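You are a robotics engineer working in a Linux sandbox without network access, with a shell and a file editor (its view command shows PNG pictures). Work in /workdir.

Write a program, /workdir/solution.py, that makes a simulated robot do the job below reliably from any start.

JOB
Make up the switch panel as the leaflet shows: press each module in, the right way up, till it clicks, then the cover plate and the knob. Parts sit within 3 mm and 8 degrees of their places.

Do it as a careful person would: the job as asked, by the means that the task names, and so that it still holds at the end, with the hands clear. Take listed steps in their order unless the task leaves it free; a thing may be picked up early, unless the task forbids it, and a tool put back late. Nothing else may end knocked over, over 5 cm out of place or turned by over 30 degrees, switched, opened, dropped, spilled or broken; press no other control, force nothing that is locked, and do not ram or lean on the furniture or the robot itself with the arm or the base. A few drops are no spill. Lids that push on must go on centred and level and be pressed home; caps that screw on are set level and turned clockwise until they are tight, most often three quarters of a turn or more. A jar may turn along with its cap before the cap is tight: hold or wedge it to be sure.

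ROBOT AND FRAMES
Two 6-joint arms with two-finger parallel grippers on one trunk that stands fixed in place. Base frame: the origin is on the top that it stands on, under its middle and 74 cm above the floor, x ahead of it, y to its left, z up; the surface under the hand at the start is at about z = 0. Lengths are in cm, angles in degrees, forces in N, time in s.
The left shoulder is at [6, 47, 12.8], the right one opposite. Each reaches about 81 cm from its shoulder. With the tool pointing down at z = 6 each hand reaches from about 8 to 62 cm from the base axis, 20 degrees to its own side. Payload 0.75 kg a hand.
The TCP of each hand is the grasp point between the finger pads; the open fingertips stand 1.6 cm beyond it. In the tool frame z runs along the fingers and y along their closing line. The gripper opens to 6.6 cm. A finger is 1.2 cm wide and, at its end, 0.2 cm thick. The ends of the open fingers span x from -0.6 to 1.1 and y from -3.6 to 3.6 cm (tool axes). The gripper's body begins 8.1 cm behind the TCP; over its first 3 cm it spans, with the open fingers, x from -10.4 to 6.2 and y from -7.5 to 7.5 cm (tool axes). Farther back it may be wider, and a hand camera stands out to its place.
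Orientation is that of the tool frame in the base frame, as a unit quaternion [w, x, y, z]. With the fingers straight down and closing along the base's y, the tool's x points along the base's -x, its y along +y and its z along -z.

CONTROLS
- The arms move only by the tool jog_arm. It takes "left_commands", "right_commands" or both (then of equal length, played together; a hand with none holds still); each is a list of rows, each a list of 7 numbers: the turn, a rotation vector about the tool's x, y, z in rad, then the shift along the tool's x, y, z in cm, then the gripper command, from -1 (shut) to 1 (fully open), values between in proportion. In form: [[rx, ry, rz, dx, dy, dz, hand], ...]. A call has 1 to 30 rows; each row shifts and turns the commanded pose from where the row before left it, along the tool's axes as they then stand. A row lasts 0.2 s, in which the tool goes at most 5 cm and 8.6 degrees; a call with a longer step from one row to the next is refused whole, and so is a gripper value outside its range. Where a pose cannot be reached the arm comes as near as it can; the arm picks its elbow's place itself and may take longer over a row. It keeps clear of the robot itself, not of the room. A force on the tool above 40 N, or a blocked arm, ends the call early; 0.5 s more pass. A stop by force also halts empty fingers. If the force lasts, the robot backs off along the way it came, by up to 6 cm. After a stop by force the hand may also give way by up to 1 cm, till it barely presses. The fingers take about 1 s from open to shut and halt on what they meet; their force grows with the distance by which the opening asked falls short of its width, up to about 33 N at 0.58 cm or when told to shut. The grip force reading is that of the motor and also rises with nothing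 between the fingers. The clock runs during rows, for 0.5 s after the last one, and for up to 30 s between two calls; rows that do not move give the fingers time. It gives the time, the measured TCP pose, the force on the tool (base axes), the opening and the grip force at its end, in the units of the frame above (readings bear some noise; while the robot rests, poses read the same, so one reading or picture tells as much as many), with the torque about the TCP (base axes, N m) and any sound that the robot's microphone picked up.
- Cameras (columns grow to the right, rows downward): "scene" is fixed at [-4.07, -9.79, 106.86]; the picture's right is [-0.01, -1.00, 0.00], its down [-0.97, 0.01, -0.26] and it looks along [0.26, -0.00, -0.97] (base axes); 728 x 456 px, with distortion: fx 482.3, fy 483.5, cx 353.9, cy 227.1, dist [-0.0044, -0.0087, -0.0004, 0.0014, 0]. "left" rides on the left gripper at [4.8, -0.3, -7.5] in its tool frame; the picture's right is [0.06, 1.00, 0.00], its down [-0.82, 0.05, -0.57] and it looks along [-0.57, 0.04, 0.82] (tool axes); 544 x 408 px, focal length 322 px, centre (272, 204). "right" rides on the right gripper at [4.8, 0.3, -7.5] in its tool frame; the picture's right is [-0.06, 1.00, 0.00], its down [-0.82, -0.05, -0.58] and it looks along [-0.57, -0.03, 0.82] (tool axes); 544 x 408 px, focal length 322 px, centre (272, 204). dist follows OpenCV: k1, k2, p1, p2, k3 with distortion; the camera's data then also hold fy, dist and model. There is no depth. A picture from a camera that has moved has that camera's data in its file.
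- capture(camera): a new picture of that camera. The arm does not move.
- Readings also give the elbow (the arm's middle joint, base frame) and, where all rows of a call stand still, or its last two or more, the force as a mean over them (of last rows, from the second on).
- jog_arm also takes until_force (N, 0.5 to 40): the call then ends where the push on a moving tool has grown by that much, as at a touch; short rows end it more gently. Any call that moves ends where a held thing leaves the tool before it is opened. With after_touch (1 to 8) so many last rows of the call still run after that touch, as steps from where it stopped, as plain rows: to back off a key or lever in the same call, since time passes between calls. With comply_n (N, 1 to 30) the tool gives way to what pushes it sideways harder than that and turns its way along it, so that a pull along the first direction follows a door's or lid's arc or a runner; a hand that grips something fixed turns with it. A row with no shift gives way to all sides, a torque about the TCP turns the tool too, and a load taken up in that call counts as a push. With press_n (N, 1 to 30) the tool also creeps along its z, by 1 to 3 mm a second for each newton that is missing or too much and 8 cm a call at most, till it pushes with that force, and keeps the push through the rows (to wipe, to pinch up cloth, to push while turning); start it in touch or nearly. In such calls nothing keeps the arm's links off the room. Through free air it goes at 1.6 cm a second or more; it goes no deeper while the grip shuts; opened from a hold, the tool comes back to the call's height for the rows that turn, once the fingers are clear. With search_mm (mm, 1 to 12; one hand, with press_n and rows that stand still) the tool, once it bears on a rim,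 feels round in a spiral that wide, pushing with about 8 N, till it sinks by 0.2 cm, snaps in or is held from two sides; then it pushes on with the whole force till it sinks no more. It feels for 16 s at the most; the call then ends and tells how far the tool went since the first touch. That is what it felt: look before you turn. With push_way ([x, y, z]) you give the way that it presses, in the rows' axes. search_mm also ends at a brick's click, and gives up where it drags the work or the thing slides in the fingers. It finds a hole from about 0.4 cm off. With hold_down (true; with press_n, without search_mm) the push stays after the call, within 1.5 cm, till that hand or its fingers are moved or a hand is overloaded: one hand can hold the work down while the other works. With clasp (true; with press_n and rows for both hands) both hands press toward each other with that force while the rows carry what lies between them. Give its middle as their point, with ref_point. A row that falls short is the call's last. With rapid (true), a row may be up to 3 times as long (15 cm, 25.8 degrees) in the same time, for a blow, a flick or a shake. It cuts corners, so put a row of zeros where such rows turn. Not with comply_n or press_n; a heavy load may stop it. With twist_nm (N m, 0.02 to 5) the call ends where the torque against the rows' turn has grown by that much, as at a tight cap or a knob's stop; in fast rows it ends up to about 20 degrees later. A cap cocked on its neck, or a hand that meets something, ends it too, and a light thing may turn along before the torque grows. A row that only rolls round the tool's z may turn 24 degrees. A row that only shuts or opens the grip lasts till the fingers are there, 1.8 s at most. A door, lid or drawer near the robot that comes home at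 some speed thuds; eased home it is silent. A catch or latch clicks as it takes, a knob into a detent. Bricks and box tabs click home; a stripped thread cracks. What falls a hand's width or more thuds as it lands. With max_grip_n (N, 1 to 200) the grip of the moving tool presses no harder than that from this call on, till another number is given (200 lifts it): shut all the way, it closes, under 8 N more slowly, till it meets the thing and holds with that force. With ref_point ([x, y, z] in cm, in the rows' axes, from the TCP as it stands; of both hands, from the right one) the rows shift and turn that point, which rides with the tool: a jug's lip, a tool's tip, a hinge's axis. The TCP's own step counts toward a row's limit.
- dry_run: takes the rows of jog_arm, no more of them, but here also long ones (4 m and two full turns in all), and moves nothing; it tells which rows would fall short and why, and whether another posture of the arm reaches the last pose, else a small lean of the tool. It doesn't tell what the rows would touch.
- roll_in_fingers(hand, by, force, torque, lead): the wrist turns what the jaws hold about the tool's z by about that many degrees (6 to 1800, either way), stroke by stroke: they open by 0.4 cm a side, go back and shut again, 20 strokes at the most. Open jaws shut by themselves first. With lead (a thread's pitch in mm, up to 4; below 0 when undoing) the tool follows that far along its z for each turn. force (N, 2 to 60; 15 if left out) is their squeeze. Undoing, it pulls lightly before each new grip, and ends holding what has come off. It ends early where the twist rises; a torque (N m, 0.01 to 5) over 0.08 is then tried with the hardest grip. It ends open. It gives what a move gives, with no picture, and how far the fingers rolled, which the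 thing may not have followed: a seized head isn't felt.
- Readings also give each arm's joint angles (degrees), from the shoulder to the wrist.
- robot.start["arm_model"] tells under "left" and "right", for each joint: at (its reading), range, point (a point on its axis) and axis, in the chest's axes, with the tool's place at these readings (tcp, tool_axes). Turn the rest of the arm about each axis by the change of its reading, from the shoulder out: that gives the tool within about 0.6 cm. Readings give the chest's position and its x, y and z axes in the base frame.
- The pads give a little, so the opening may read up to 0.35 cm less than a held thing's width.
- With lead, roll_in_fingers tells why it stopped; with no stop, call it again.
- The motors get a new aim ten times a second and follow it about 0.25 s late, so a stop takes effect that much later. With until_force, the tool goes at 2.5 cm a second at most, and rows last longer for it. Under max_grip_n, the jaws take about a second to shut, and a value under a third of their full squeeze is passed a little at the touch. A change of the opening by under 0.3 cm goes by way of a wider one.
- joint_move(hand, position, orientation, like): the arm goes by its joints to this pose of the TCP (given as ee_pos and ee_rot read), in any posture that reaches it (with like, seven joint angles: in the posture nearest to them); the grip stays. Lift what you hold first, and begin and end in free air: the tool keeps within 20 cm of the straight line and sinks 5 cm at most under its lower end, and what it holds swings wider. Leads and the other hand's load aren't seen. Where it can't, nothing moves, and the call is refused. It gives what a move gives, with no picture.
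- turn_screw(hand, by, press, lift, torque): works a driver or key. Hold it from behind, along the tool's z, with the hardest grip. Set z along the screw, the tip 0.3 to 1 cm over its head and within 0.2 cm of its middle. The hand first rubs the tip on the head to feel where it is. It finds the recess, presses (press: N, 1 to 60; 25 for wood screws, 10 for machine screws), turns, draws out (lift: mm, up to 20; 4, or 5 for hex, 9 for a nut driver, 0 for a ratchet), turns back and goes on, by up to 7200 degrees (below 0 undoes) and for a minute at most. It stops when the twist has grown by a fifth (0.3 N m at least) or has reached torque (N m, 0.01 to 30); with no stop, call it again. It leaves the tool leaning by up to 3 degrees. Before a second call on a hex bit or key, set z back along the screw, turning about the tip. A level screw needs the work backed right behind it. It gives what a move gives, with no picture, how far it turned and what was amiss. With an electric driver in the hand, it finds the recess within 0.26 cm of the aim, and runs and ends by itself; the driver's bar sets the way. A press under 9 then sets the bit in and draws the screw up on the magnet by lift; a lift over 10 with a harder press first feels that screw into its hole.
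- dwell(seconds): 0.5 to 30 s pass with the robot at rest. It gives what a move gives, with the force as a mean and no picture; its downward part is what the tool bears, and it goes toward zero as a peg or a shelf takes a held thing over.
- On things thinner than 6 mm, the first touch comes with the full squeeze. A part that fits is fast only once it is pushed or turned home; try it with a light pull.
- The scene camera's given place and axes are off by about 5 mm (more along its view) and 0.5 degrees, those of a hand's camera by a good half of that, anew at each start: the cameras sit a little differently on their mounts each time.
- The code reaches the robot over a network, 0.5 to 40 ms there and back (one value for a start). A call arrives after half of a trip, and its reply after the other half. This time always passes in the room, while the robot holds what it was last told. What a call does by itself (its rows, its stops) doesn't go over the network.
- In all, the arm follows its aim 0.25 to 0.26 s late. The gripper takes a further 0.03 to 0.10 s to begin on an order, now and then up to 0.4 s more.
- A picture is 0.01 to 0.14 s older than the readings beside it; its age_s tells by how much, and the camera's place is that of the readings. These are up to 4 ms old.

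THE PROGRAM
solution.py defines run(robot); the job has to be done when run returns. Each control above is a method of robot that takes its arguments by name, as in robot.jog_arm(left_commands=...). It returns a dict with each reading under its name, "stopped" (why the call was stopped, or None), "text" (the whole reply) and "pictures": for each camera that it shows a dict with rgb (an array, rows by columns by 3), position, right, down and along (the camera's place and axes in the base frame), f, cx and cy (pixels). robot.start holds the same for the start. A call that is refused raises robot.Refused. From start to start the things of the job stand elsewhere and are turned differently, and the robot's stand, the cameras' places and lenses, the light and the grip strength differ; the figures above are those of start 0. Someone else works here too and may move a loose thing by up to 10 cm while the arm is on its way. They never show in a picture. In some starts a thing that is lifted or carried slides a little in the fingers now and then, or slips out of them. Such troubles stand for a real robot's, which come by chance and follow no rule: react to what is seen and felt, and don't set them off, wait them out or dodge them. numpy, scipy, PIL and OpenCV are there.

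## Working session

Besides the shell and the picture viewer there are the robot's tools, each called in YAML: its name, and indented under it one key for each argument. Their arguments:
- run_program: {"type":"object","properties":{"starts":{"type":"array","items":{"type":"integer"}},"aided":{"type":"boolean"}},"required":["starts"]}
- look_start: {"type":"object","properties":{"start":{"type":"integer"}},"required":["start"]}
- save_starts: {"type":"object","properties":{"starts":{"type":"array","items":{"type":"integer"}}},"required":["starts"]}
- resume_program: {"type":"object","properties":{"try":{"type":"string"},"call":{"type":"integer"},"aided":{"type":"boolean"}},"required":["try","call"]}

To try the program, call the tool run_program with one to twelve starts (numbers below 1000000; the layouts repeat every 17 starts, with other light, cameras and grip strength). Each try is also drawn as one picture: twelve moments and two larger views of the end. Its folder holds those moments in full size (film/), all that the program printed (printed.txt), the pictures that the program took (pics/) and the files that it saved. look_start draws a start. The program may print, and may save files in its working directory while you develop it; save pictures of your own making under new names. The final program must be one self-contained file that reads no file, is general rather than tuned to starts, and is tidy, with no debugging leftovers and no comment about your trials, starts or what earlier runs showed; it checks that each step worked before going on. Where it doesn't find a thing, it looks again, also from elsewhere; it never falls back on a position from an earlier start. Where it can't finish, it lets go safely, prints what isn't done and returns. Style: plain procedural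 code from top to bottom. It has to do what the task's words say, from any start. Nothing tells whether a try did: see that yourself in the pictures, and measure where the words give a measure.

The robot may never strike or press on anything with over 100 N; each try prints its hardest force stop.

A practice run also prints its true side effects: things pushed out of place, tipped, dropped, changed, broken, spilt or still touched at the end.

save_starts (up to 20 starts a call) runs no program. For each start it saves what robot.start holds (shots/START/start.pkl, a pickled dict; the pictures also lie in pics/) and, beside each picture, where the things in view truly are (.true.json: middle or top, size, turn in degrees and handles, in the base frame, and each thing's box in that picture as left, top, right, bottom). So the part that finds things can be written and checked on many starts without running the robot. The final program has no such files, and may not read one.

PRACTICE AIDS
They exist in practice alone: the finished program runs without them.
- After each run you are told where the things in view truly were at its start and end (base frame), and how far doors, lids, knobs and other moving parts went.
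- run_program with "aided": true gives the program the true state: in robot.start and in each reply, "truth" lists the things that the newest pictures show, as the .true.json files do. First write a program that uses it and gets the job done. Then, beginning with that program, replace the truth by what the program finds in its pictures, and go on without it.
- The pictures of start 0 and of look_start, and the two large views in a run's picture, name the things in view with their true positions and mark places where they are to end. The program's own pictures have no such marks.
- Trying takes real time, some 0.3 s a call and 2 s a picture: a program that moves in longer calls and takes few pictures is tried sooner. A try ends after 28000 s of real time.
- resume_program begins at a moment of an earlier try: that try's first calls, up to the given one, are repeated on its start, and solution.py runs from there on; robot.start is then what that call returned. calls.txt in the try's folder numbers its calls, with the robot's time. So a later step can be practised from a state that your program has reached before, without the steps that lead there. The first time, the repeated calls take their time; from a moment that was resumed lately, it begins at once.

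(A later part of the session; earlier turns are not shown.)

```bash
cd /workdir && cat src/f_look.py src/g_plan.py
```

```text
# ---------------------------------------------------------------- looking


def look(arm):
    """A new picture from the hand's camera, with the fingers blanked out."""
    picture = listen(arm["sounds"], arm["robot"].capture(camera=arm["hand"]))["pictures"][arm["hand"]]
    view = make_view(picture, true_camera(arm, arm["q"], arm["errors"]))
    margin = 4 if len(arm["sightings"]) > 3 else 14
    return masked(view, [carry(true_tool(arm), finger) for finger in fingers(arm["width"])], margin)


def panel_solids(job):
    """The frame with what is in it so far."""
    faces = [(carry(seat(slot), points), paint) for slot in job["slots"] if slot["home"]
             for points, paint in FACES[slot["kind"]]]
    if job["cover_home"]:
        return SOLIDS["cover"] + [(points, paint) for points, paint in faces if SHADE[paint] < 1]
    holes = [hole for hole, slot in zip(SOLIDS["frame"][1:], job["slots"]) if not slot["home"]]
    return SOLIDS["frame"][:1] + holes + faces


def viewpoints(job, arm, count):
    """Tool poses that look at the frame and together tell most about the errors of the arm."""
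    bodies, centre, options = obstacles(job), job["frame"][:3, 3], []
    x, y, _ = centre - shoulder(arm)
    for distance, roll, (tilt, bearing) in itertools.product(
            (19, 27), range(-150, 151, 50), [(0, 0), (20, 0), (35, 0), (45, 0), (22, 90), (22, -90), (15, 180), (35, 45), (35, -45)]):
        tool = turned(z=np.degrees(np.arctan2(y, x)) + bearing) @ turned(y=180 - tilt) @ turned(z=bearing + roll)
        ray = carry(tool, (-0.42, 0, 0.91))
        tool[:3, 3] = centre - distance * ray - carry(tool, arm["mount"][:3, 3])
        q = angles(arm, tool)
        if ray[2] < -0.55 and tool[2, 3] > CARRY_HEIGHT and in_range(q, 5) and room_for(arm, bodies, tool, finger_skin(6.6)) > 4:
            seen = inverse(true_camera(arm, q, np.zeros(12))) @ job["frame"]
            slopes = [gap(true_camera(arm, q, step) @ seen, job["frame"]) * 100 for step in np.eye(12) * 0.01]
            slopes = np.vstack([slopes, np.eye(6)[2:]]).T / SIGHTING_NOISE[:, None]
            options.append((tool, slopes.T @ slopes, q[5]))
    known, chosen = np.diag(np.r_[ERROR_SIZES, FRAME_DOUBT] ** -2.0), []
    while options and len(chosen) < count:
        chosen.append(options.pop(int(np.argmax([np.linalg.slogdet(known + told)[1] for _, told, _ in options]))))
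        known = known + chosen[-1][1]
    return [tool for tool, _, _ in sorted(chosen, key=lambda option: option[2])]


ERROR_SIZES = np.array([0.7, 0.7, 0.7, 2, 2, 2, 0.3, 0.3, 0.3, 0.3, 0.3, 0.3])
FRAME_DOUBT = np.array([1.5, 1.5, 1.5, 0.05])
SIGHTING_NOISE = np.array([0.12, 0.12, 0.1, 0.04, 0.04, 0.04])


def solve_errors(job):
    """Errors of both arms, and the frame's pose, that agree best with all sightings of the frame."""
    def frame(values):
        return moved(*values[25:]) @ job["frame_in_scene"] @ turned(z=values[24])

    def misses(values):
        result = [values / np.r_[ERROR_SIZES, ERROR_SIZES, FRAME_DOUBT]]
        for arm, errors in zip(job["arms"], (values[:12], values[12:24])):
            result += [gap(true_camera(arm, q, errors) @ seen, frame(values)) / SIGHTING_NOISE for q, seen in arm["sightings"]]
        return np.concatenate(result)

    found = least_squares(misses, np.r_[job["arms"][0]["errors"], job["arms"][1]["errors"], six(
        inverse(job["frame_in_scene"]) @ job["frame"])[2], gap(job["frame"], job["frame_in_scene"])[3:]],
        loss="soft_l1", f_scale=2, max_nfev=12).x
    job["arms"][0]["errors"], job["arms"][1]["errors"], job["frame"] = found[:12], found[12:24], frame(found)


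def sight_frame(job, arm, view, q):
    """Add the frame's pose in a picture, taken at the joint readings q, to the arm's sightings. False if it doesn't show.

    The slots look alike, so the fit is also tried a slot or two to either side.
    """
    frame, solids = job["frame"], panel_solids(job)
    view["place"] = true_camera(arm, q, arm["errors"])
    starts = [frame @ pose((0, 0, yaw), (0, 0, z)) for yaw in range(-9, 10, 3) for z in (-1.5, 0, 1.5)]
    start = best_shift(view, solids, starts, 100 if len(arm["sightings"]) < 3 else 24)
    fit = best_of([fit_edges(view, solids, frame, frame, (9, 9, 9, 5, 5, 5), start @ moved(x=slots * PITCH),
                             (10, 8, 6, 4, 3, 2, 2)) for slots in range(-2, 3)], "share")
    trace("sighting", arm["hand"], fit["share"], gap(fit["place"], frame))
    if fit["share"] > 0.83:
        arm["sightings"].append((q, inverse(view["place"]) @ fit["place"]))
        solve_errors(job)
    return fit["share"] > 0.83


def calibrate(job, arm):
    """Learn how far the joint readings and the camera's mount are off, by looking at the frame from several sides."""
    missed = []
    for tool in viewpoints(job, arm, 7):
        if go_to(job, arm, tool):
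            view = look(arm)
            if not sight_frame(job, arm, view, arm["q"]):
                missed.append((view, arm["q"]))
    for view, q in missed:
        sight_frame(job, arm, view, q)
    return len(arm["sightings"]) > 4


def notice_parts(job, view, arm=None):
    """Bring the list of loose parts up to date with a picture."""
    hulls = fixture_hulls(job) + [hull for other in job["arms"] if other is not arm for hull in arm_hulls(other)]
    kept = [part for part in job["parts"] if part["kind"] == "cover"]
    hulls += [part_hull("cover", part["place"]) for part in kept]
    if arm and arm["held"]:
        hulls.append(part_hull(arm["held"]["kind"], true_tool(arm) @ arm["held"]["in_hand"]))
    table = masked(view, hulls, 2)
    found = find_parts(view, table, job["upset"])
    for old in [part for part in job["parts"] if part["kind"] != "cover"]:
        new = min(found, key=lambda part: norm(place_of(part) - place_of(old)), default=None)
        apart = norm(place_of(new) - place_of(old)) if new else np.inf
        if apart < 2.5:
            if old["blur"] < 0.7 * new["blur"] and (apart < 1.2 or new["shown"] < 0.97):
                found = without(found, new)
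                kept.append(old)
        else:
            around = carry(inverse(view["place"]), place_of(old) + disc(2.5, 0))
            plain_to_see = around[:, 2].min() > 3 and sample(table["free"], pixels(view, around)[None]).min() > 0.99
            if not plain_to_see or norm(around.mean(0)) / view["f"] > (0.4 if arm is None else 0.09):
                kept.append(old)
    job["parts"] = kept + found


def look_from_above(job):
    """A new picture from the scene camera, with the arms blanked out."""
    picture = listen(job["sounds"], job["robot"].capture(camera="scene"))["pictures"]["scene"]
    view = make_view(picture, moved(*gap(job["frame"], job["frame_in_scene"])[3:]) @ given_place(picture))
    return masked(view, [hull for arm in job["arms"] for hull in arm_hulls(arm)], 1)


def find_cover(job, view):
    """Bring the place of the loose cover plate up to date with a picture from above. At first it lies on a rest."""
    panel = carry(job["frame"], block((-10.4, 10.4), (-7.8, 7.8), (-FRAME_TOP, 1.3)))
    score, place = match_plate(masked(view, [panel], 1), 2.4, cover_weights, range(-180, 0, 3))
    place = place @ moved(z=-0.8)
    fit = fit_edges(view, SOLIDS["cover"], place, place, (0.1, 0.1, 3, 1, 1, 0.05), reaches=(4, 3, 2))
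    place, share = fit["place"], fit["share"]
    trace("cover", score, share, six(place))
    if score > 0.3 and share > 0.6:
        job["rests"] = job["rests"] or [moved(z=-place[2, 3]) @ place]
        if norm((place - job["rests"][0])[:2, 3]) > 9:
            place[2, 3] = 0
        job["parts"] = [part for part in job["parts"] if part["kind"] != "cover"]
        job["parts"].append({"kind": "cover", "place": place, "blur": 0.25})


def survey(job, swing=0):
    """Draw both arms aside and note all loose parts that show from above."""
    for arm in job["arms"]:
        park(job, arm, swing)
    view = look_from_above(job)
    if not job["cover_home"]:
        find_cover(job, view)
    notice_parts(job, view)
    trace("parts", [(part["kind"], *part["place"][:2, 3].round().tolist()) for part in job["parts"]])


def see_panel(job, view, target, kind, places):
    """Where a target on the frame shows in a picture, past a part at any of these places; None if it doesn't."""
    view = masked(view, [np.vstack([carry(place, body) for place in places]) for body in BODIES[kind]], 4)
    solids, near = panel_solids(job), job["frame"] @ moved(*target[:2, 3])
    fit = fit_edges(view, solids, job["frame"], near, (0.3, 0.3, 0.5, 0.3, 0.3, 0.2),
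                    best_shift(view, solids, [job["frame"]], 12), (6, 4, 3, 2, 2))
    trace("panel", fit["share"], gap(fit["place"] @ inverse(job["frame"]) @ near, near))
    return fit["place"] @ target if fit["share"] > 0.4 else None


def see_held(arm, view, sunk=False):
    """Bring the pose of the held part in the fingers up to date. False if it doesn't show there.

    It is taken to be where it was first seen, unless it fits clearly better as it may have slid or turned since.
    """
    held, tool = arm["held"], true_tool(arm)
    solids, pivot = (FACES if sunk else SOLIDS)[held["kind"]], tool @ moved(TIP[0], 0, 0.8)
    if held["kind"] != "cover":
        view, solids = unmasked(view), creased(solids)
    first = "first_seen" not in held
    expected, loose = tool @ held["in_hand" if first else "first_seen"], (1, 3, 1, 0.4, 0.15, 0.4)
    if first:
        kept = fit_edges(view, solids, expected, pivot, (0.5, 0.3, 0.5, 0.15, 0.15, 0.1), reaches=(7, 5, 3, 2, 2))
    else:
        kept = fit_edges(view, solids, expected, pivot, (0.3, 0.3, 0.3, 0.03, 0.03, 0.03), reaches=(3, 2, 2))
    slid = fit_edges(view, solids, expected, pivot, loose)
    if max(kept["share"], slid["share"]) < 0.75:
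        for pitch in range(-70, 71, 10):
            starts = [pivot @ pose((0, pitch, 0), (0, 0, z)) @ inverse(pivot) @ expected for z in (-0.8, -0.4, 0, 0.4, 0.9)]
            slid = best_of([slid, fit_edges(view, solids, best_shift(view, solids, starts, 28), pivot, loose)])
        slid = best_of([slid, fit_edges(view, solids, slid["place"], pivot, loose, reaches=(4, 3, 2))])
    fit = slid if slid["share"] > 0.6 and slid["support"] > 1.15 * kept["support"] + 2 else kept
    trace("held" if fit is kept else "SLID", kept["share"], slid["share"], six(inverse(pivot) @ fit["place"] @ inverse(expected) @ pivot))
    held["in_hand"] = inverse(tool) @ fit["place"]
    if first or fit is slid:
        held["first_seen"] = held["in_hand"]
    return fit["share"] > 0.4


def look_at(job, spot, count=1, distance=24):
    """Note the loose parts round a spot with the hands' cameras, from so many sides. Gives the pictures."""
    bodies, options, views = obstacles(job), [], []
    for arm, tilt, roll in itertools.product(job["arms"], (0, 20, 40), range(-135, 136, 45)):
        x, y, _ = spot - shoulder(arm)
        tool = turned(z=np.degrees(np.arctan2(y, x))) @ turned(y=180 - tilt) @ turned(z=roll)
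        ray = carry(tool, (-0.35, 0, 0.94))
        tool[:3, 3] = spot - distance * ray - carry(tool, arm["mount"][:3, 3])
        if tool[2, 3] > CARRY_HEIGHT and in_range(angles(arm, tool), 5) and room_for(arm, bodies, tool, finger_skin(FULL_OPENING)) > 2:
            options.append((ray[2] + np.hypot(x, y) / 100 + abs(roll) / 2000, arm, tool, spot - distance * ray))
    for attempt in range(count + 2):
        options.sort(key=lambda option: option[0] + sum(max(0, 0.6 - norm(option[3] - view["place"][:3, 3]) / distance)
                                                        for view in views))
        if options and len(views) < count:
            _, arm, tool, _ = options.pop(0)
            if go_to(job, arm, tool, FULL_OPENING):
                views.append(look(arm))
                notice_parts(job, views[-1], arm)
    return views


def look_further(job, kind):
    """Take the next look for a part of this kind. False once all have been taken.

    The first is from above; then come near looks at the parts that may have been mistaken, looks from above
    with the arms elsewhere, and near looks all over the table.
    """
    job["upset"] |= len(job["looked"]) > 0
    alike = [part for part in job["parts"] if shape_of(part["kind"]) == shape_of(kind) and part["blur"] > 0.04]
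    doubtful = sorted(alike, key=lambda part: -part["blur"])
    doubtful += [part for part in job["parts"] if part["blur"] > 0.1 and part["kind"] != "cover"]
    grid = sorted(block(range(-6, 51, 14), range(-56, 57, 14), (1.5,)), key=lambda spot: norm(spot - job["frame"][:3, 3]))
    for where in [0, 45, -45] if kind == "cover" else [0, *map(place_of, doubtful), 45, -45, *grid]:
        if not any(np.shape(where) == np.shape(other) and norm(where - other) < 3 for other in job["looked"]):
            trace("LOOK FURTHER", kind, where)
            job["looked"].append(where)
            if np.shape(where):
                look_at(job, where)
            else:
                survey(job, where)
            return True
    return False

# ---------------------------------------------------------------- choosing a hand, a grip and a way

MOVE_COST = 5.0
NEAR_FOOT = 21.0
PLAY = 1.1


def grip(level, yaw, lean, depth, width, cost=0.0, aside=0.0):
    """A way to hold a part. The fingers close along its y, turned by yaw, and reach by depth past a level of it."""
    tool = turned(z=yaw) @ moved(aside, 0, level) @ turned(y=180 + lean) @ moved(*-TIP + (0, 0, depth))
    return {"tool": tool, "width": width, "cost": cost + abs(aside)}


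def grips(part):
    """All ways to hold a part. A module that is turned to face the camera hides its body, which costs a little."""
    kind = part["kind"]
    if kind == "cover":
        return [grip(0.4, yaw, lean, depth, 2.7, risk, aside) for yaw in (0, 180) for lean in range(-32, 33, 8)
                for depth, risk in ((0.65, 0), (0.1, 4)) for aside in (0, -1.5, 1.5, -3, 3)]
    near_foot = np.hypot(part["place"][0, 3] - 6, abs(part["place"][1, 3]) - 47) < 16
    if kind == "knob":
        leans = range(-48, 49, 8) if upright(part["place"]) else range(-180, 180, 15)
        return [grip(0.8, yaw, lean, depth, 2.36, risk) for yaw in range(0, 360, 10 if near_foot else 30) for lean in leans
                for depth, risk in ((0.5, 0), (0.2, 2))]
    found, across = [], 2 * half_width(kind) - 0.05
    for yaw in (0, 180, 90, 270):
        plate, body, length, cost = (across, across - 0.2, 4.5, 2.5) if yaw % 180 else (4.5, 3.6, across, 0.0)
        for lean in range(-56, 57, 8):
            hiding = 0.04 * max(0, lean)
            found += [grip(2.62, yaw, lean, depth, plate, cost + hiding + risk) for depth, risk in ((1.4, 0), (0.8, 1), (0.4, 4))]
            found += [grip(2.62, yaw, lean, 0.6, plate, cost + hiding + 2, share * length)
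                      for share in (-0.3, -0.15, 0.15, 0.3) if near_foot]
        if not upright(part["place"]):
            found += [grip(2.62, yaw, side * lean, 0.6, plate, cost + 1) for lean in range(64, 105, 8) for side in (-1, 1)]
            found += [grip(0.9, yaw, lean, 0.8, body, cost) for lean in range(124, 237, 8)]
    return found


def strain(arm, tools):
    """How awkward each pose is for the arm, with the way down to it; infinite where it can't be taken."""
    low, high = angles(arm, tools), angles(arm, hover(tools))
    tilt = np.degrees(np.arccos(np.clip(-tools[..., 2, 2], -1, 1)))
    corners = np.array([(-10.4, 0, -8.1, 1), (6.8, 0, -6.6, 1), (-0.2, 0, 1.6, 1), (0.75, 0, 1.6, 1)])
    over_table = np.all(tools[..., 2, :] @ corners.T > (0.8, 0.8, -0.05, -0.05), axis=-1)
    from_foot = np.linalg.norm((tools[..., :3, 3] - 5 * tools[..., :3, 2] - shoulder(arm))[..., :2], axis=-1)
    from_foot -= 4 * abs(np.sin(np.radians(low[..., 5])))
    cost = ((tilt / 17) ** 2 + np.maximum(0, 55 - np.minimum(low, high)[..., 2]) / 10 + 6 * abs(tools[..., 2, 1])
            + np.maximum(0, abs(low[..., 5]) - 120) / 40 + np.maximum(0, 35 - low[..., 4]) / 10
            + 2.5 * np.maximum(0, 14.5 - from_foot))
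    errors = arm["errors"][:6]
    usable = in_range(low - errors, 2) & in_range(high - errors, 2) & over_table & (tilt < 58) & (abs(tools[..., 2, 1]) < 0.5)
    return np.where(usable, cost, np.inf)


def allowed(arm, tool, opening):
    """Whether the robot, which keeps well clear of its own foot, would take the hand to this pose with a little to spare."""
    outward = (tool[:3, 3] - shoulder(arm)) * (1, 1, 0)
    if norm(outward) > NEAR_FOOT:
        return True
    path = sweep(arm, true_tool(arm), hover(tool))[::-4][::-1]
    path += [moved(*outward * -0.5 / norm(outward)) @ low for low in (over(tool), tool)]
    aims = [q + lead(arm, q, np.zeros(6)) for q in angles(arm, np.array(path)) - arm["errors"][:6]]
    tools = [links(arm, aim)[2] for aim in [arm["aim"]] + aims]
    rows = [row(start, end, min(opening, FULL_OPENING)) for start, end in zip(tools, tools[1:])]
    try:
        text = arm["robot"].dry_run(**{arm["hand"] + "_commands": rows})["text"]
    except arm["robot"].Refused:
        return True
    return all(int(number) < len(rows) - 1 for number in re.findall(r"\d+", text.split("(")[0]))


def crowding(job, arm, bodies, tool, opening):
    """How near to other things the hand comes there and on the way down; infinite if it touches.

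    Poses like those that have failed before cost more.
    """
    skin = finger_skin(opening)
    tips = min(distances(bodies, carry(at, skin)).min() for at in (tool, over(tool, RISE / 2)))
    room = min(room_for(arm, bodies, at, skin[skin[:, 2] < -3]) for at in (tool, over(tool), hover(tool)))
    if min(tips, room) < 0.05 or not allowed(arm, tool, opening):
        return np.inf
    failures = sum(norm(gap(tool, other)[3:]) < 2.5 and norm(gap(tool, other)[:3]) < 20 for other in job["failed"])
    return 8 * max(0, 0.4 - tips) + 2 * max(0, 1.5 - room) + 3 * failures


def free_places(bodies, kind, turns):
    """Poses on clear spots of the table, as near to both arms as may be."""
    spots = block(np.arange(4, 50, 2), np.arange(-36, 37, 2), (0,))
    room = distances(bodies, spots + (0, 0, 1))
    far = np.hypot(spots[:, 0] - 6, abs(spots[:, 1]) + 47) - 1.5 * np.minimum(room, 10)
    chosen = []
    for spot in spots[np.argsort(far)][room[np.argsort(far)] > 4.6]:
        if len(chosen) < 10 and all(norm(spot - other) > 6 for other in chosen):
            chosen.append(spot)
    rests = [resting(kind, turned(z=yaw) @ turn, 0, 0) for yaw in range(0, 360, 30) for turn in turns]
    return [moved(*spot) @ rest for spot in chosen for rest in rests]


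def plan(job, part, goals, holder, by_stages, limit):
    """The first move in the cheapest chain that brings a part to one of the goals; None if all cost over a limit.

    Without goals it is to stand anywhere on the table, upright or so that it rights itself. By stages, it may be put down
    on the way, to be taken by the other hand or in another grip. Room for the hand is checked only for chains that look best.
    """
    kind, bodies = part["kind"], obstacles(job, but=part)
    tips = [turned(x=23), turned(x=-23)] + [turned(y=23), turned(y=-23)] * (kind in WIDE + ("knob",))
    ends = goals or free_places(bodies, kind, [np.eye(4)] + tips)
    turns = [np.eye(4)] if goals else SIDES.get(shape_of(kind), [])
    places = np.array(ends + (free_places(bodies, kind, turns) if by_stages else []) + [part["place"]])
    options = grips(part)
    tools = places @ np.array([option["tool"] for option in options])[:, None]
    hands = [(arm, option) for arm in job["arms"] for option in options]
    costs = np.vstack([strain(arm, tools) for arm in job["arms"]]) + [[option["cost"] / 2] for _, option in hands]
    checked = set()
    if holder:
        hands.append((holder, {"tool": inverse(part["in_hand"]), "width": part["width"]}))
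        costs[:, -1] = np.inf
        costs = np.vstack([costs, np.r_[strain(holder, places[:-1] @ hands[-1][1]["tool"]), 0]])
        checked.add((len(hands) - 1, len(places) - 1))
    leans = np.array([option["tool"][2, 2] for _, option in hands])
    costs[leans > -np.cos(np.radians(36)), :len(goals)] = np.inf
    while ends:
        left = np.where(np.arange(len(places)) < len(ends), 50 * (1 - places[:, 2, 2]), np.inf)
        for _ in range(4 if by_stages else 1):
            onward = costs[:, :-1] + left[:-1]
            totals = costs + onward.min(1)[:, None] + MOVE_COST
            left[len(ends):] = totals.min(0)[len(ends):]
        if left[-1] >= limit:
            break
        chain, at = [], len(places) - 1
        while at >= len(ends):
            hand = int(totals[:, at].argmin())
            chain += [(hand, at), (hand, int(onward[hand].argmin()))]
            at = chain[-1][1]
        if checked.issuperset(chain):
            hand, end = chain[1]
            return {"cost": left[-1], "part": part, "arm": hands[hand][0], "grip": hands[hand][1], "end": places[end],
                    "goal": end if end < len(goals) else None}
        for hand, at in set(chain) - checked:
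            arm, option = hands[hand]
            play = 0.6 if at < len(goals) or kind == "cover" else PLAY
            costs[hand, at] += crowding(job, arm, bodies, places[at] @ option["tool"], option["width"] + play)
        checked.update(chain)
    return None


def best_plan(job, parts, goals, holder=None):
    """The cheapest plan for any of these parts, or None."""
    best = None
    for by_stages, part in itertools.product((False, True), parts):
        limit = best["cost"] if best else 80
        if not by_stages or limit > 2 * MOVE_COST + 1 and part["kind"] != "cover":
            best = plan(job, part, goals, holder, by_stages, limit) or best
    return best


def press_pose(job, spot, opening):
    """The arm, and the pose of its tool, that can best press on a spot with the fingertips; None and None if none can."""
    bodies, options = obstacles(job), []
    for arm in job["arms"]:
        now, (x, y, _) = true_tool(arm), spot - shoulder(arm)
        tools = np.array([now] + [turned(z=np.degrees(np.arctan2(y, x))) @ turned(y=180 - tilt) @ turned(z=roll)
                                  for tilt in range(0, 41, 8) for roll in range(-150, 151, 15)])
        tools[:, :3, 3] = spot + (0, 0, 1) - tools[:, :3, :3] @ TIP
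        options += [(cost + norm(gap(tool, now)[:3]) / 50 + norm(gap(tool, now)[3:]) / 15, arm, tool)
                    for cost, tool in zip(strain(arm, tools), tools) if cost < np.inf]
    options.sort(key=lambda option: option[0])
    return next(((arm, tool) for _, arm, tool in options if crowding(job, arm, bodies, tool, opening) < 4), (None, None))
```

```bash
cd /workdir && cat src/h_job.py
```

```text
# ---------------------------------------------------------------- picking up and putting down

ROUGH = np.array([1.5, 1.5, 1.5, 0.12, 0.12, 0.2])


def still_holds(job, arm):
    """False once the part has left the fingers; where that happened is noted."""
    held = arm["held"]
    if held and arm["width"] < held["width"] - 0.9:
        trace("LOST", held["kind"], arm["width"], carry(true_tool(arm), TIP))
        job["lost"], arm["held"] = {"kind": held["kind"], "place": true_tool(arm) @ held["in_hand"]}, None
    return bool(arm["held"])


def agrees(part, planned):
    """Whether a part is as planned. If it looks the same in several turns, it is given the one nearest to the plan."""
    kind = part["kind"] if upright(part["place"]) else shape_of(part["kind"])
    step = {"knob": 5, "blank": 180, "amber": 180, "cover": 180}.get(kind, 360)
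    if not upright(part["place"]):
        step = {"knob": 5, "socket": 90}.get(kind, 180)
    part["place"] = min((part["place"] @ turned(z=turn) for turn in range(0, 360, step)),
                        key=lambda place: norm(gap(place, planned["place"])[:3]))
    same = kind == (planned["kind"] if upright(part["place"]) else shape_of(planned["kind"]))
    return same and norm(gap(part["place"], planned["place"])[:3]) < 15


def find_again(job, arm, planned, near):
    """The planned part as the hand's camera now shows it, or None if it isn't there like that."""
    view = look(arm)
    if not near:
        notice_parts(job, view, arm)
    old = next((part for part in job["parts"] if norm(place_of(part) - place_of(planned)) < 2.5), planned)
    part = track(view, old, 12 if near else 30)
    job["parts"] = without(job["parts"], old)
    if part is None:
        if near:
            notice_parts(job, view, arm)
        return None
    if near and part["kind"] not in ("cover", "knob") and upright(part["place"]):
        kind, place, clear = read_face(view, shape_of(part["kind"]), part["place"])
        trace("face", kind, clear)
        if clear > 0.05:
            part.update(kind=kind, place=place, blur=0.03)
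    job["parts"].append(part)
    return part if agrees(part, planned) else None


def pick(job, arm, planned, grip):
    """Take hold of a part and lift it. False if the hand can't get there or the fingers miss it.

    If the part turns out to lie otherwise than planned, it is only noted as it is.
    """
    opening = grip["width"] + PLAY
    if not go_to(job, arm, hover(planned["place"] @ grip["tool"]), opening):
        return False
    part = find_again(job, arm, planned, False)
    if not part:
        return True
    tool = part["place"] @ grip["tool"]
    play = 0.6 if part["kind"] == "cover" else PLAY
    if strain(arm, tool) + crowding(job, arm, obstacles(job, but=part), tool, grip["width"] + play) == np.inf:
        return norm(gap(part["place"], planned["place"])[3:]) > 0.3
    if not glide(arm, over(tool), 2.0):
        return False
    part = find_again(job, arm, part, True)
    if not part:
        return True
    tool = part["place"] @ grip["tool"]
    if settle(arm, over(tool), TIP, 2 * ROUGH) and glide(arm, tool, 1.0):
        settle(arm, tool, TIP, ROUGH * (1, 1, 1, 1, 1, 0.5))
    miss = carry(inverse(tool) @ true_tool(arm), TIP) - TIP
    trace("grasp", miss)
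    if max(abs(miss) / (0.5, 0.5, 0.35)) > 1:
        return False
    set_opening(arm, 0)
    trace("width", arm["width"], grip["width"])
    if not -0.6 < arm["width"] - grip["width"] < 0.2:
        set_opening(arm, opening)
        part["blur"] = 1.0
        return False
    in_hand = inverse(true_tool(arm)) @ part["place"]
    in_hand[:3, :3], in_hand[1, 3] = inverse(grip["tool"])[:3, :3], 0
    arm["held"] = dict(part, in_hand=in_hand, width=grip["width"], known=upright(part["place"]))
    job["parts"], job["looked"] = without(job["parts"], part), []
    if rise(arm) and still_holds(job, arm):
        see_held(arm, look(arm))
    return True


def let_go(arm, play):
    set_opening(arm, arm["held"]["width"] + play)
    arm["held"] = None


def put_down(job, arm, place):
    """Put the held part on the table. False if the hand can't get there."""
    held = arm["held"]
    planned = place @ inverse(held["in_hand"])
    if not go_to(job, arm, hover(planned)):
        return False
    view = look(arm)
    see_held(arm, view)
    notice_parts(job, view, arm)
    tool = place @ inverse(held["in_hand"])
    if norm(gap(tool, planned)[:3]) > 8 or any(norm(place_of(part) - place[:3, 3]) < 5 for part in job["parts"]):
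        return True
    if not (glide(arm, over(tool), 2.0) and glide(arm, over(tool, 0.6), 1.0)):
        return False
    dip(arm, true_tool(arm)[2, 3] - tool[2, 3] + 0.3)
    if still_holds(job, arm):
        let_go(arm, PLAY)
        job["upset"] |= place[2, 2] < 0.99
        if upright(place):
            place = resting(held["kind"], turned(z=heading(place)), *place_of(dict(held, place=place))[:2])
        job["parts"].append({"kind": held["kind"], "place": place, "blur": 0.1 if held["known"] else 1.0})
        if rise(arm):
            notice_parts(job, look(arm), arm)
    return True


def find_lost(job):
    """Look for a part that has left the fingers or isn't where it was let go."""
    lost, job["lost"], job["upset"] = job["lost"], None, True
    look_at(job, place_of(lost) * (1, 1, 0) + (0, 0, 2))
    survey(job)


# ---------------------------------------------------------------- setting in and pressing home


def sight_target(job, arm, target, sunk=False):
    """Where a pose on the frame lies as the hand's camera now shows it; None if panel or held part don't show."""
    if not still_holds(job, arm):
        return None
    view, held = look(arm), arm["held"]
    if not see_held(arm, view, sunk):
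        return None
    return see_panel(job, view, target, held["kind"], [true_tool(arm) @ held["in_hand"]])


def line_up(job, arm, step, target):
    """Hold the part over its target so that the shoulder alone can lower it in. Gives the target as seen, or None."""
    held, goal = arm["held"], None
    planned = held["in_hand"]
    for attempt in range(6):
        goal = sight_target(job, arm, target)
        if goal is None or norm(gap(held["in_hand"], planned)[:3]) > 8:
            return None
        entering = goal @ moved(z=step["entry"]) @ inverse(held["in_hand"])
        ready = swung(arm, entering, step["over"] - step["entry"])
        miss = gap(true_tool(arm) @ held["in_hand"], ready @ held["in_hand"])
        trace("miss", miss)
        if max(abs(miss) / step["tolerance"]) < 1.4:
            break
        if norm(miss[3:]) > 0.6 and not glide(arm, ready, 1.2):
            return None
        if not settle(arm, ready, held["in_hand"][:3, 3], step["tolerance"]):
            return None
    return goal


def set_in(job, arm, step, target):
    """Lower the held part into its place and let go of it. False if it doesn't go in."""
    held, ends = arm["held"], np.array([(0, 0, 0), step["top"]])
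    tool = job["frame"] @ target @ moved(z=step["release"]) @ inverse(held["in_hand"])
    goal = line_up(job, arm, step, target) if go_to(job, arm, hover(tool)) else None
    for leeway in (0, 0, 0.2):
        if goal is None:
            break
        dip(arm, (inverse(goal) @ true_tool(arm) @ held["in_hand"])[2, 3] - step["release"] + 0.1)
        goal = sight_target(job, arm, target, sunk=True)
        if goal is not None:
            miss = carry(inverse(goal) @ true_tool(arm) @ held["in_hand"], ends) - ends
            trace("lowered", miss.ravel(), six(inverse(goal) @ true_tool(arm) @ held["in_hand"])[:3])
            if abs(miss[:, :2]).max() > 0.45:
                break
            if miss[0, 2] < step["caught"] + leeway:
                let_go(arm, 0.6)
                return True
    return False


def see_set(job, view, step, target):
    """The target and the pose of the part that has been set in there, as a picture shows them.

    The pose is None if the part doesn't show there, or has tipped over. Of a module that is home only the face shows.
    """
    kind, goal = step["kind"], job["frame"] @ target
    seen = see_panel(job, view, target, kind, [goal, goal @ moved(z=step["entry"])])
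    goal = goal if seen is None else seen
    if "slot" in step:
        (plate, paint), *marks = FACES[kind]
        fit = fit_edges(view, [(plate[-4:] * (1.03, 1.015, 1), paint), *marks], goal, goal @ moved(z=FACE_HEIGHT),
                        (0.5, 0.5, 0.7, 0.06, 0.06, 0.08), reaches=(5, 4, 3, 2))
        trace("home", fit["share"], six(inverse(goal) @ fit["place"]))
        if fit["share"] > 0.78:
            return goal, fit["place"]
    tilts = {"cover": ((0, 0, 0), (0, 3, 0), (0, -3, 0)), "knob": ((0, 0, 0),)}.get(kind, ((0, 0, 0), (7, 0, 0), (-7, 0, 0)))
    slack = (2, 2, 0.01 if kind == "knob" else 2, *2 * [0.4 if kind == "cover" else 0.1], 0.5)
    fit = best_of([fit_edges(view, FACES[kind], goal @ pose(tilt, (0, 0, z)), goal, slack)
                   for z in np.linspace(0, step["entry"], 5) for tilt in tilts], "share")
    trace("lies", fit["share"], six(inverse(goal) @ fit["place"]))
    return goal, fit["place"] if fit["share"] > (0.68 if "slot" in step else 0.55) else None


def press(arm, spot, opening, forces, slides=()):
    """Press straight down on a spot with the fingertips, harder and harder till something snaps.

    The fingertips then rub through the given slides, with the last force.
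    """
    tool, snaps = true_tool(arm), arm["sounds"].count("snap")
    tool[:3, 3] += spot + (0, 0, 0.6) - carry(tool, TIP)
    down = (-tool[2, :3]).tolist()
    going = (set_opening(arm, opening) and glide(arm, moved(z=RISE - 0.6) @ tool, 2.0) and glide(arm, tool, 1.0)
             and settle(arm, tool, TIP, ROUGH * (2, 2, 2, 1, 1, 1.5)))
    for force in forces:
        if going and arm["sounds"].count("snap") == snaps:
            going = send(arm, [arm["aim"]] * 7, press_n=force, push_way=down)
            trace("press", force, carry(true_tool(arm), TIP) - spot)
    if going and len(slides):
        arm["aim"], touching = resting_aim(arm), true_tool(arm)
        follow(arm, [moved(*slide) @ touching for slide in slides], press_n=forces[-1], push_way=down)
        trace("rubbed", carry(true_tool(arm), TIP) - spot)
    arm["aim"] = arm["q"].copy()
    glide(arm, moved(z=RISE + 1) @ true_tool(arm), 1.5, 0.0)
    reset_aim(arm)


def come_over(job, step, target, opening):
    """Bring the hand that can best press on a part over its place. Gives the arm, or None."""
    for attempt in range(3):
        arm, tool = press_pose(job, carry(job["frame"] @ target, step["top"]), step["spread"])
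        if arm is None or go_to(job, arm, hover(tool), opening):
            return arm
        job["failed"].append(tool)
    return None


def press_home(job, step, target):
    """Press a part that has been set in till it has snapped and sits flush. False if it doesn't, or isn't there.

    A cover plate that rides on the modules is first slid off them.
    """
    kind, presses = step["kind"], 0
    for attempt in range(8):
        arm = come_over(job, step, target, 5)
        view = arm and look(arm)
        goal, place = see_set(job, view, step, target) if arm else (None, None)
        if place is None:
            break
        offset = inverse(goal) @ place
        if offset[2, 3] < (0.8 if kind == "knob" else 0.25) and "snap" in job["sounds"]:
            return True
        if presses and kind not in ("cover", "knob"):
            seen, turn, clear = read_face(view, shape_of(kind), place)
            part = {"kind": seen, "place": turn, "blur": 0.03}
            if clear > 0.1 and not agrees(part, {"kind": kind, "place": place}):
                job["parts"].append(part)
                return False
        if presses == 4:
            return offset[2, 3] < 0.15
        if kind == "cover" and carry(offset, np.vstack(BODIES[kind]) * (1, 1, 0))[:, 2].max() > 0.7:
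            back = (goal - place)[:3, 3] * (1, 1, 0)
            slides = [back * share for share in (0.3, 0.6, 1)] + list(back + np.tile(disc(0.3, 0, count=10), (2, 1)))
            press(arm, carry(place, step["top"]), 0, (3, 4), slides)
        else:
            presses += 1
            forces = (8, 14, 20, 26, 30, 30) if "slot" in step else (8, 14, 18)
            press(arm, carry(place, step["top"]), step["spread"], forces)
    job["lost"] = {"kind": kind, "place": job["frame"] @ target}
    return False


def press_again(job, steps):
    """A pop tells that a catch has let go, which doesn't show: press all that is in once more, till none pops."""
    for attempt in range(4):
        if not job["popped"] and "pop" not in job["sounds"]:
            return True
        job["popped"] = False
        job["sounds"].clear()
        for step in [step for step in steps if step["done"] and not (step["kind"] == "regulator" and steps[-1]["done"])]:
            arm = come_over(job, step, step["targets"][0], step["spread"])
            if arm:
                press(arm, carry(job["frame"] @ step["targets"][0], step["top"]), step["spread"], (12, 18))
    return False


# ---------------------------------------------------------------- the job

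TRIES = 24


def list_steps(job):
    """For each part in turn: its targets on the frame, the spot to press on, and how exactly to line it up.

    The heights over the target tell where it is lined up (over), where it meets its place (entry),
    how far it is lowered (release) and how far it must have come to be let go (caught).
    """
    steps = []
    for slot in job["slots"]:
        turns = (0, 180) if slot["kind"] in ("blank", "amber") else (0,)
        top = SOLIDS[slot["kind"]][2 if slot["kind"] in ("plain", "red", "amber") else 1][0][:, 2].max()
        steps.append({"kind": slot["kind"], "slot": slot, "targets": [seat(slot) @ turned(z=turn) for turn in turns],
                      "over": 3.8, "entry": 2.5, "caught": 1.65, "release": 1.4 if slot["kind"] in WIDE else 1.2,
                      "clear": 1.4, "top": (0.2 * (slot["kind"] == "red"), 0, top),
                      "tolerance": np.array([1.2, 1.2, 1.0, 0.06, 0.06, 0.25])})
    steps.append({"kind": "cover", "targets": [np.eye(4), turned(z=180)],
                  "over": 2.2, "entry": 0.85, "caught": 1.8, "release": 0.95, "clear": 2.2, "top": (0, 0, 0.8),
                  "tolerance": np.array([0.6, 0.6, 0.25, 0.05, 0.05, 0.25])})
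    regulator = next(seat(slot) for slot in job["slots"] if slot["kind"] == "regulator") @ moved(z=FACE_HEIGHT)
    steps.append({"kind": "knob", "targets": [regulator @ turned(z=turn) for turn in range(0, 360, 30)],
                  "over": 1.9, "entry": 1.1, "caught": 0.85, "release": 0.45, "clear": 0.7, "top": (0, 0, 1.6),
                  "tolerance": np.array([1.5, 1.5, 20, 0.04, 0.04, 0.25])})
    return [dict(step, done=False, tries=0, spread=2.0 * (step["kind"] == "regulator")) for step in steps]


def astray(job, part):
    """Whether a loose part lies on its side, or on the panel."""
    x, y, _ = carry(inverse(job["frame"]), place_of(part))
    return part["kind"] != "cover" and (not upright(part["place"]) or abs(x) < 12.5 and abs(y) < 10)


def choose_move(job, step):
    """The next move for the held part, else for a part that has gone astray, else for a part of the step's kind."""
    goals = [job["frame"] @ target @ moved(z=step["clear"]) for target in step["targets"]]
    for arm in job["arms"]:
        if arm["held"]:
            wanted = arm["held"]["known"] and arm["held"]["kind"] == step["kind"]
            return wanted and best_plan(job, [arm["held"]], goals, arm) or best_plan(job, [arm["held"]], [], arm)
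    return (step["tries"] < TRIES / 2 and best_plan(job, [part for part in job["parts"] if astray(job, part)], [])
            or best_plan(job, [part for part in job["parts"] if part["kind"] == step["kind"] and not astray(job, part)], goals))


def do_step(job, step):
    """Fetch a part of the step's kind, set it in and press it home. False if that doesn't come off."""
    job["looked"], step["tries"] = [], 0
    while step["tries"] < TRIES:
        holding = any([still_holds(job, arm) for arm in job["arms"]])
        if job["lost"]:
            find_lost(job)
        move = choose_move(job, step)
        if not move:
            if holding or not look_further(job, step["kind"]):
                return False
            continue
        arm, grip, part = move["arm"], move["grip"], move["part"]
        trace("plan", part["kind"], move["cost"], arm["hand"], "held" if holding else part["place"][:2, 3], grip["width"],
              six(grip["tool"] @ turned(y=180)), move["end"][:3, 3], move["goal"])
        step["tries"] += 1
        if not holding:
            if not pick(job, arm, part, grip):
                job["failed"].append(part["place"] @ grip["tool"])
        elif move["goal"] is None:
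            if not put_down(job, arm, move["end"]):
                job["failed"].append(move["end"] @ grip["tool"])
        else:
            target = step["targets"][move["goal"]]
            job["popped"] |= "pop" in job["sounds"]
            job["sounds"].clear()
            if not set_in(job, arm, step, target):
                job["failed"].append(move["end"] @ grip["tool"])
            elif press_home(job, step, target):
                job["upset"] = any(astray(job, part) for part in job["parts"])
                return True
    return False


def find_frame(job):
    """Find the panel's frame and the leaflet from above, with the arms drawn aside. False if they don't show."""
    for swing in (0, -45, 45):
        for arm in job["arms"]:
            aside = pose((0, 0, arm["side"] * swing), shoulder(arm) * (1, 1, 0)) @ pose((0, 180, 0), (25, 0, 27))
            near = drawn_in(arm, true_tool(arm), 25, 27)
            follow(arm, sweep(arm, true_tool(arm), near) + sweep(arm, near, aside))
        view = look_from_above(job)
        score, frame = match_plate(view, FRAME_TOP, frame_weights, range(-141, -38, 3))
        fit = fit_edges(view, SOLIDS["frame"][:1], frame, frame, (0.01, 0.01, 3, 1, 1, 0.01), reaches=(4, 3, 2))
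        trace("frame", score, fit["share"], six(fit["place"]))
        if score > 0.25 and fit["share"] > 0.6:
            job.update(frame=fit["place"], frame_in_scene=fit["place"], leaflet=find_leaflet(view, fit["place"]))
            return True
    return False


def begin(robot):
    """Find the panel, calibrate both arms on it and note the loose parts. None if the panel doesn't show."""
    sounds = []
    job = {"robot": robot, "arms": [make_arm(robot, hand, sounds) for hand in ("left", "right")], "sounds": sounds,
           "slots": [dict(slot, home=False) for slot in leaflet_slots()], "cover_home": False, "parts": [], "rests": [],
           "frame": np.eye(4), "frame_in_scene": np.eye(4), "failed": [], "looked": [], "lost": None, "upset": False,
           "popped": False}
    for arm in job["arms"]:
        reset_aim(arm)
    if not find_frame(job):
        return None
    for arm in job["arms"]:
        if not calibrate(job, arm):
            calibrate(job, arm)
        trace("errors", arm["errors"], six(job["frame"]))
    job["leaflet"] = moved(*gap(job["frame"], job["frame_in_scene"])[3:]) @ job["leaflet"]
    survey(job)
    return job


def finish(job):
    """Put down what is still held and draw both hands back."""
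    for arm in job["arms"]:
        for attempt in range(4):
            move = still_holds(job, arm) and best_plan(job, [arm["held"]], [], arm)
            if move and not put_down(job, arm, move["end"]):
                job["failed"].append(move["end"] @ move["grip"]["tool"])
    for arm in job["arms"]:
        park(job, arm)


def run(robot):
    job = begin(robot)
    if job is None:
        print("Nothing is done: the panel's frame was not found.")
        return
    steps, fast = list_steps(job), True
    for stage in (steps[:-2], steps[-2:-1], steps[-1:]):
        for step in stage + stage:
            if not step["done"]:
                trace("STEP", step["kind"])
                step["done"] = do_step(job, step)
                step.get("slot", {})["home"] = step["done"]
        job["cover_home"] = steps[-2]["done"]
        fast = press_again(job, steps)
        if not all(step["done"] for step in stage):
            break
    finish(job)
    undone = [step["kind"] for step in steps if not step["done"]]
    if undone:
        print("Not done:", ", ".join(undone))
    if not fast:
        print("A catch keeps letting go; not all parts may be fast.")
```

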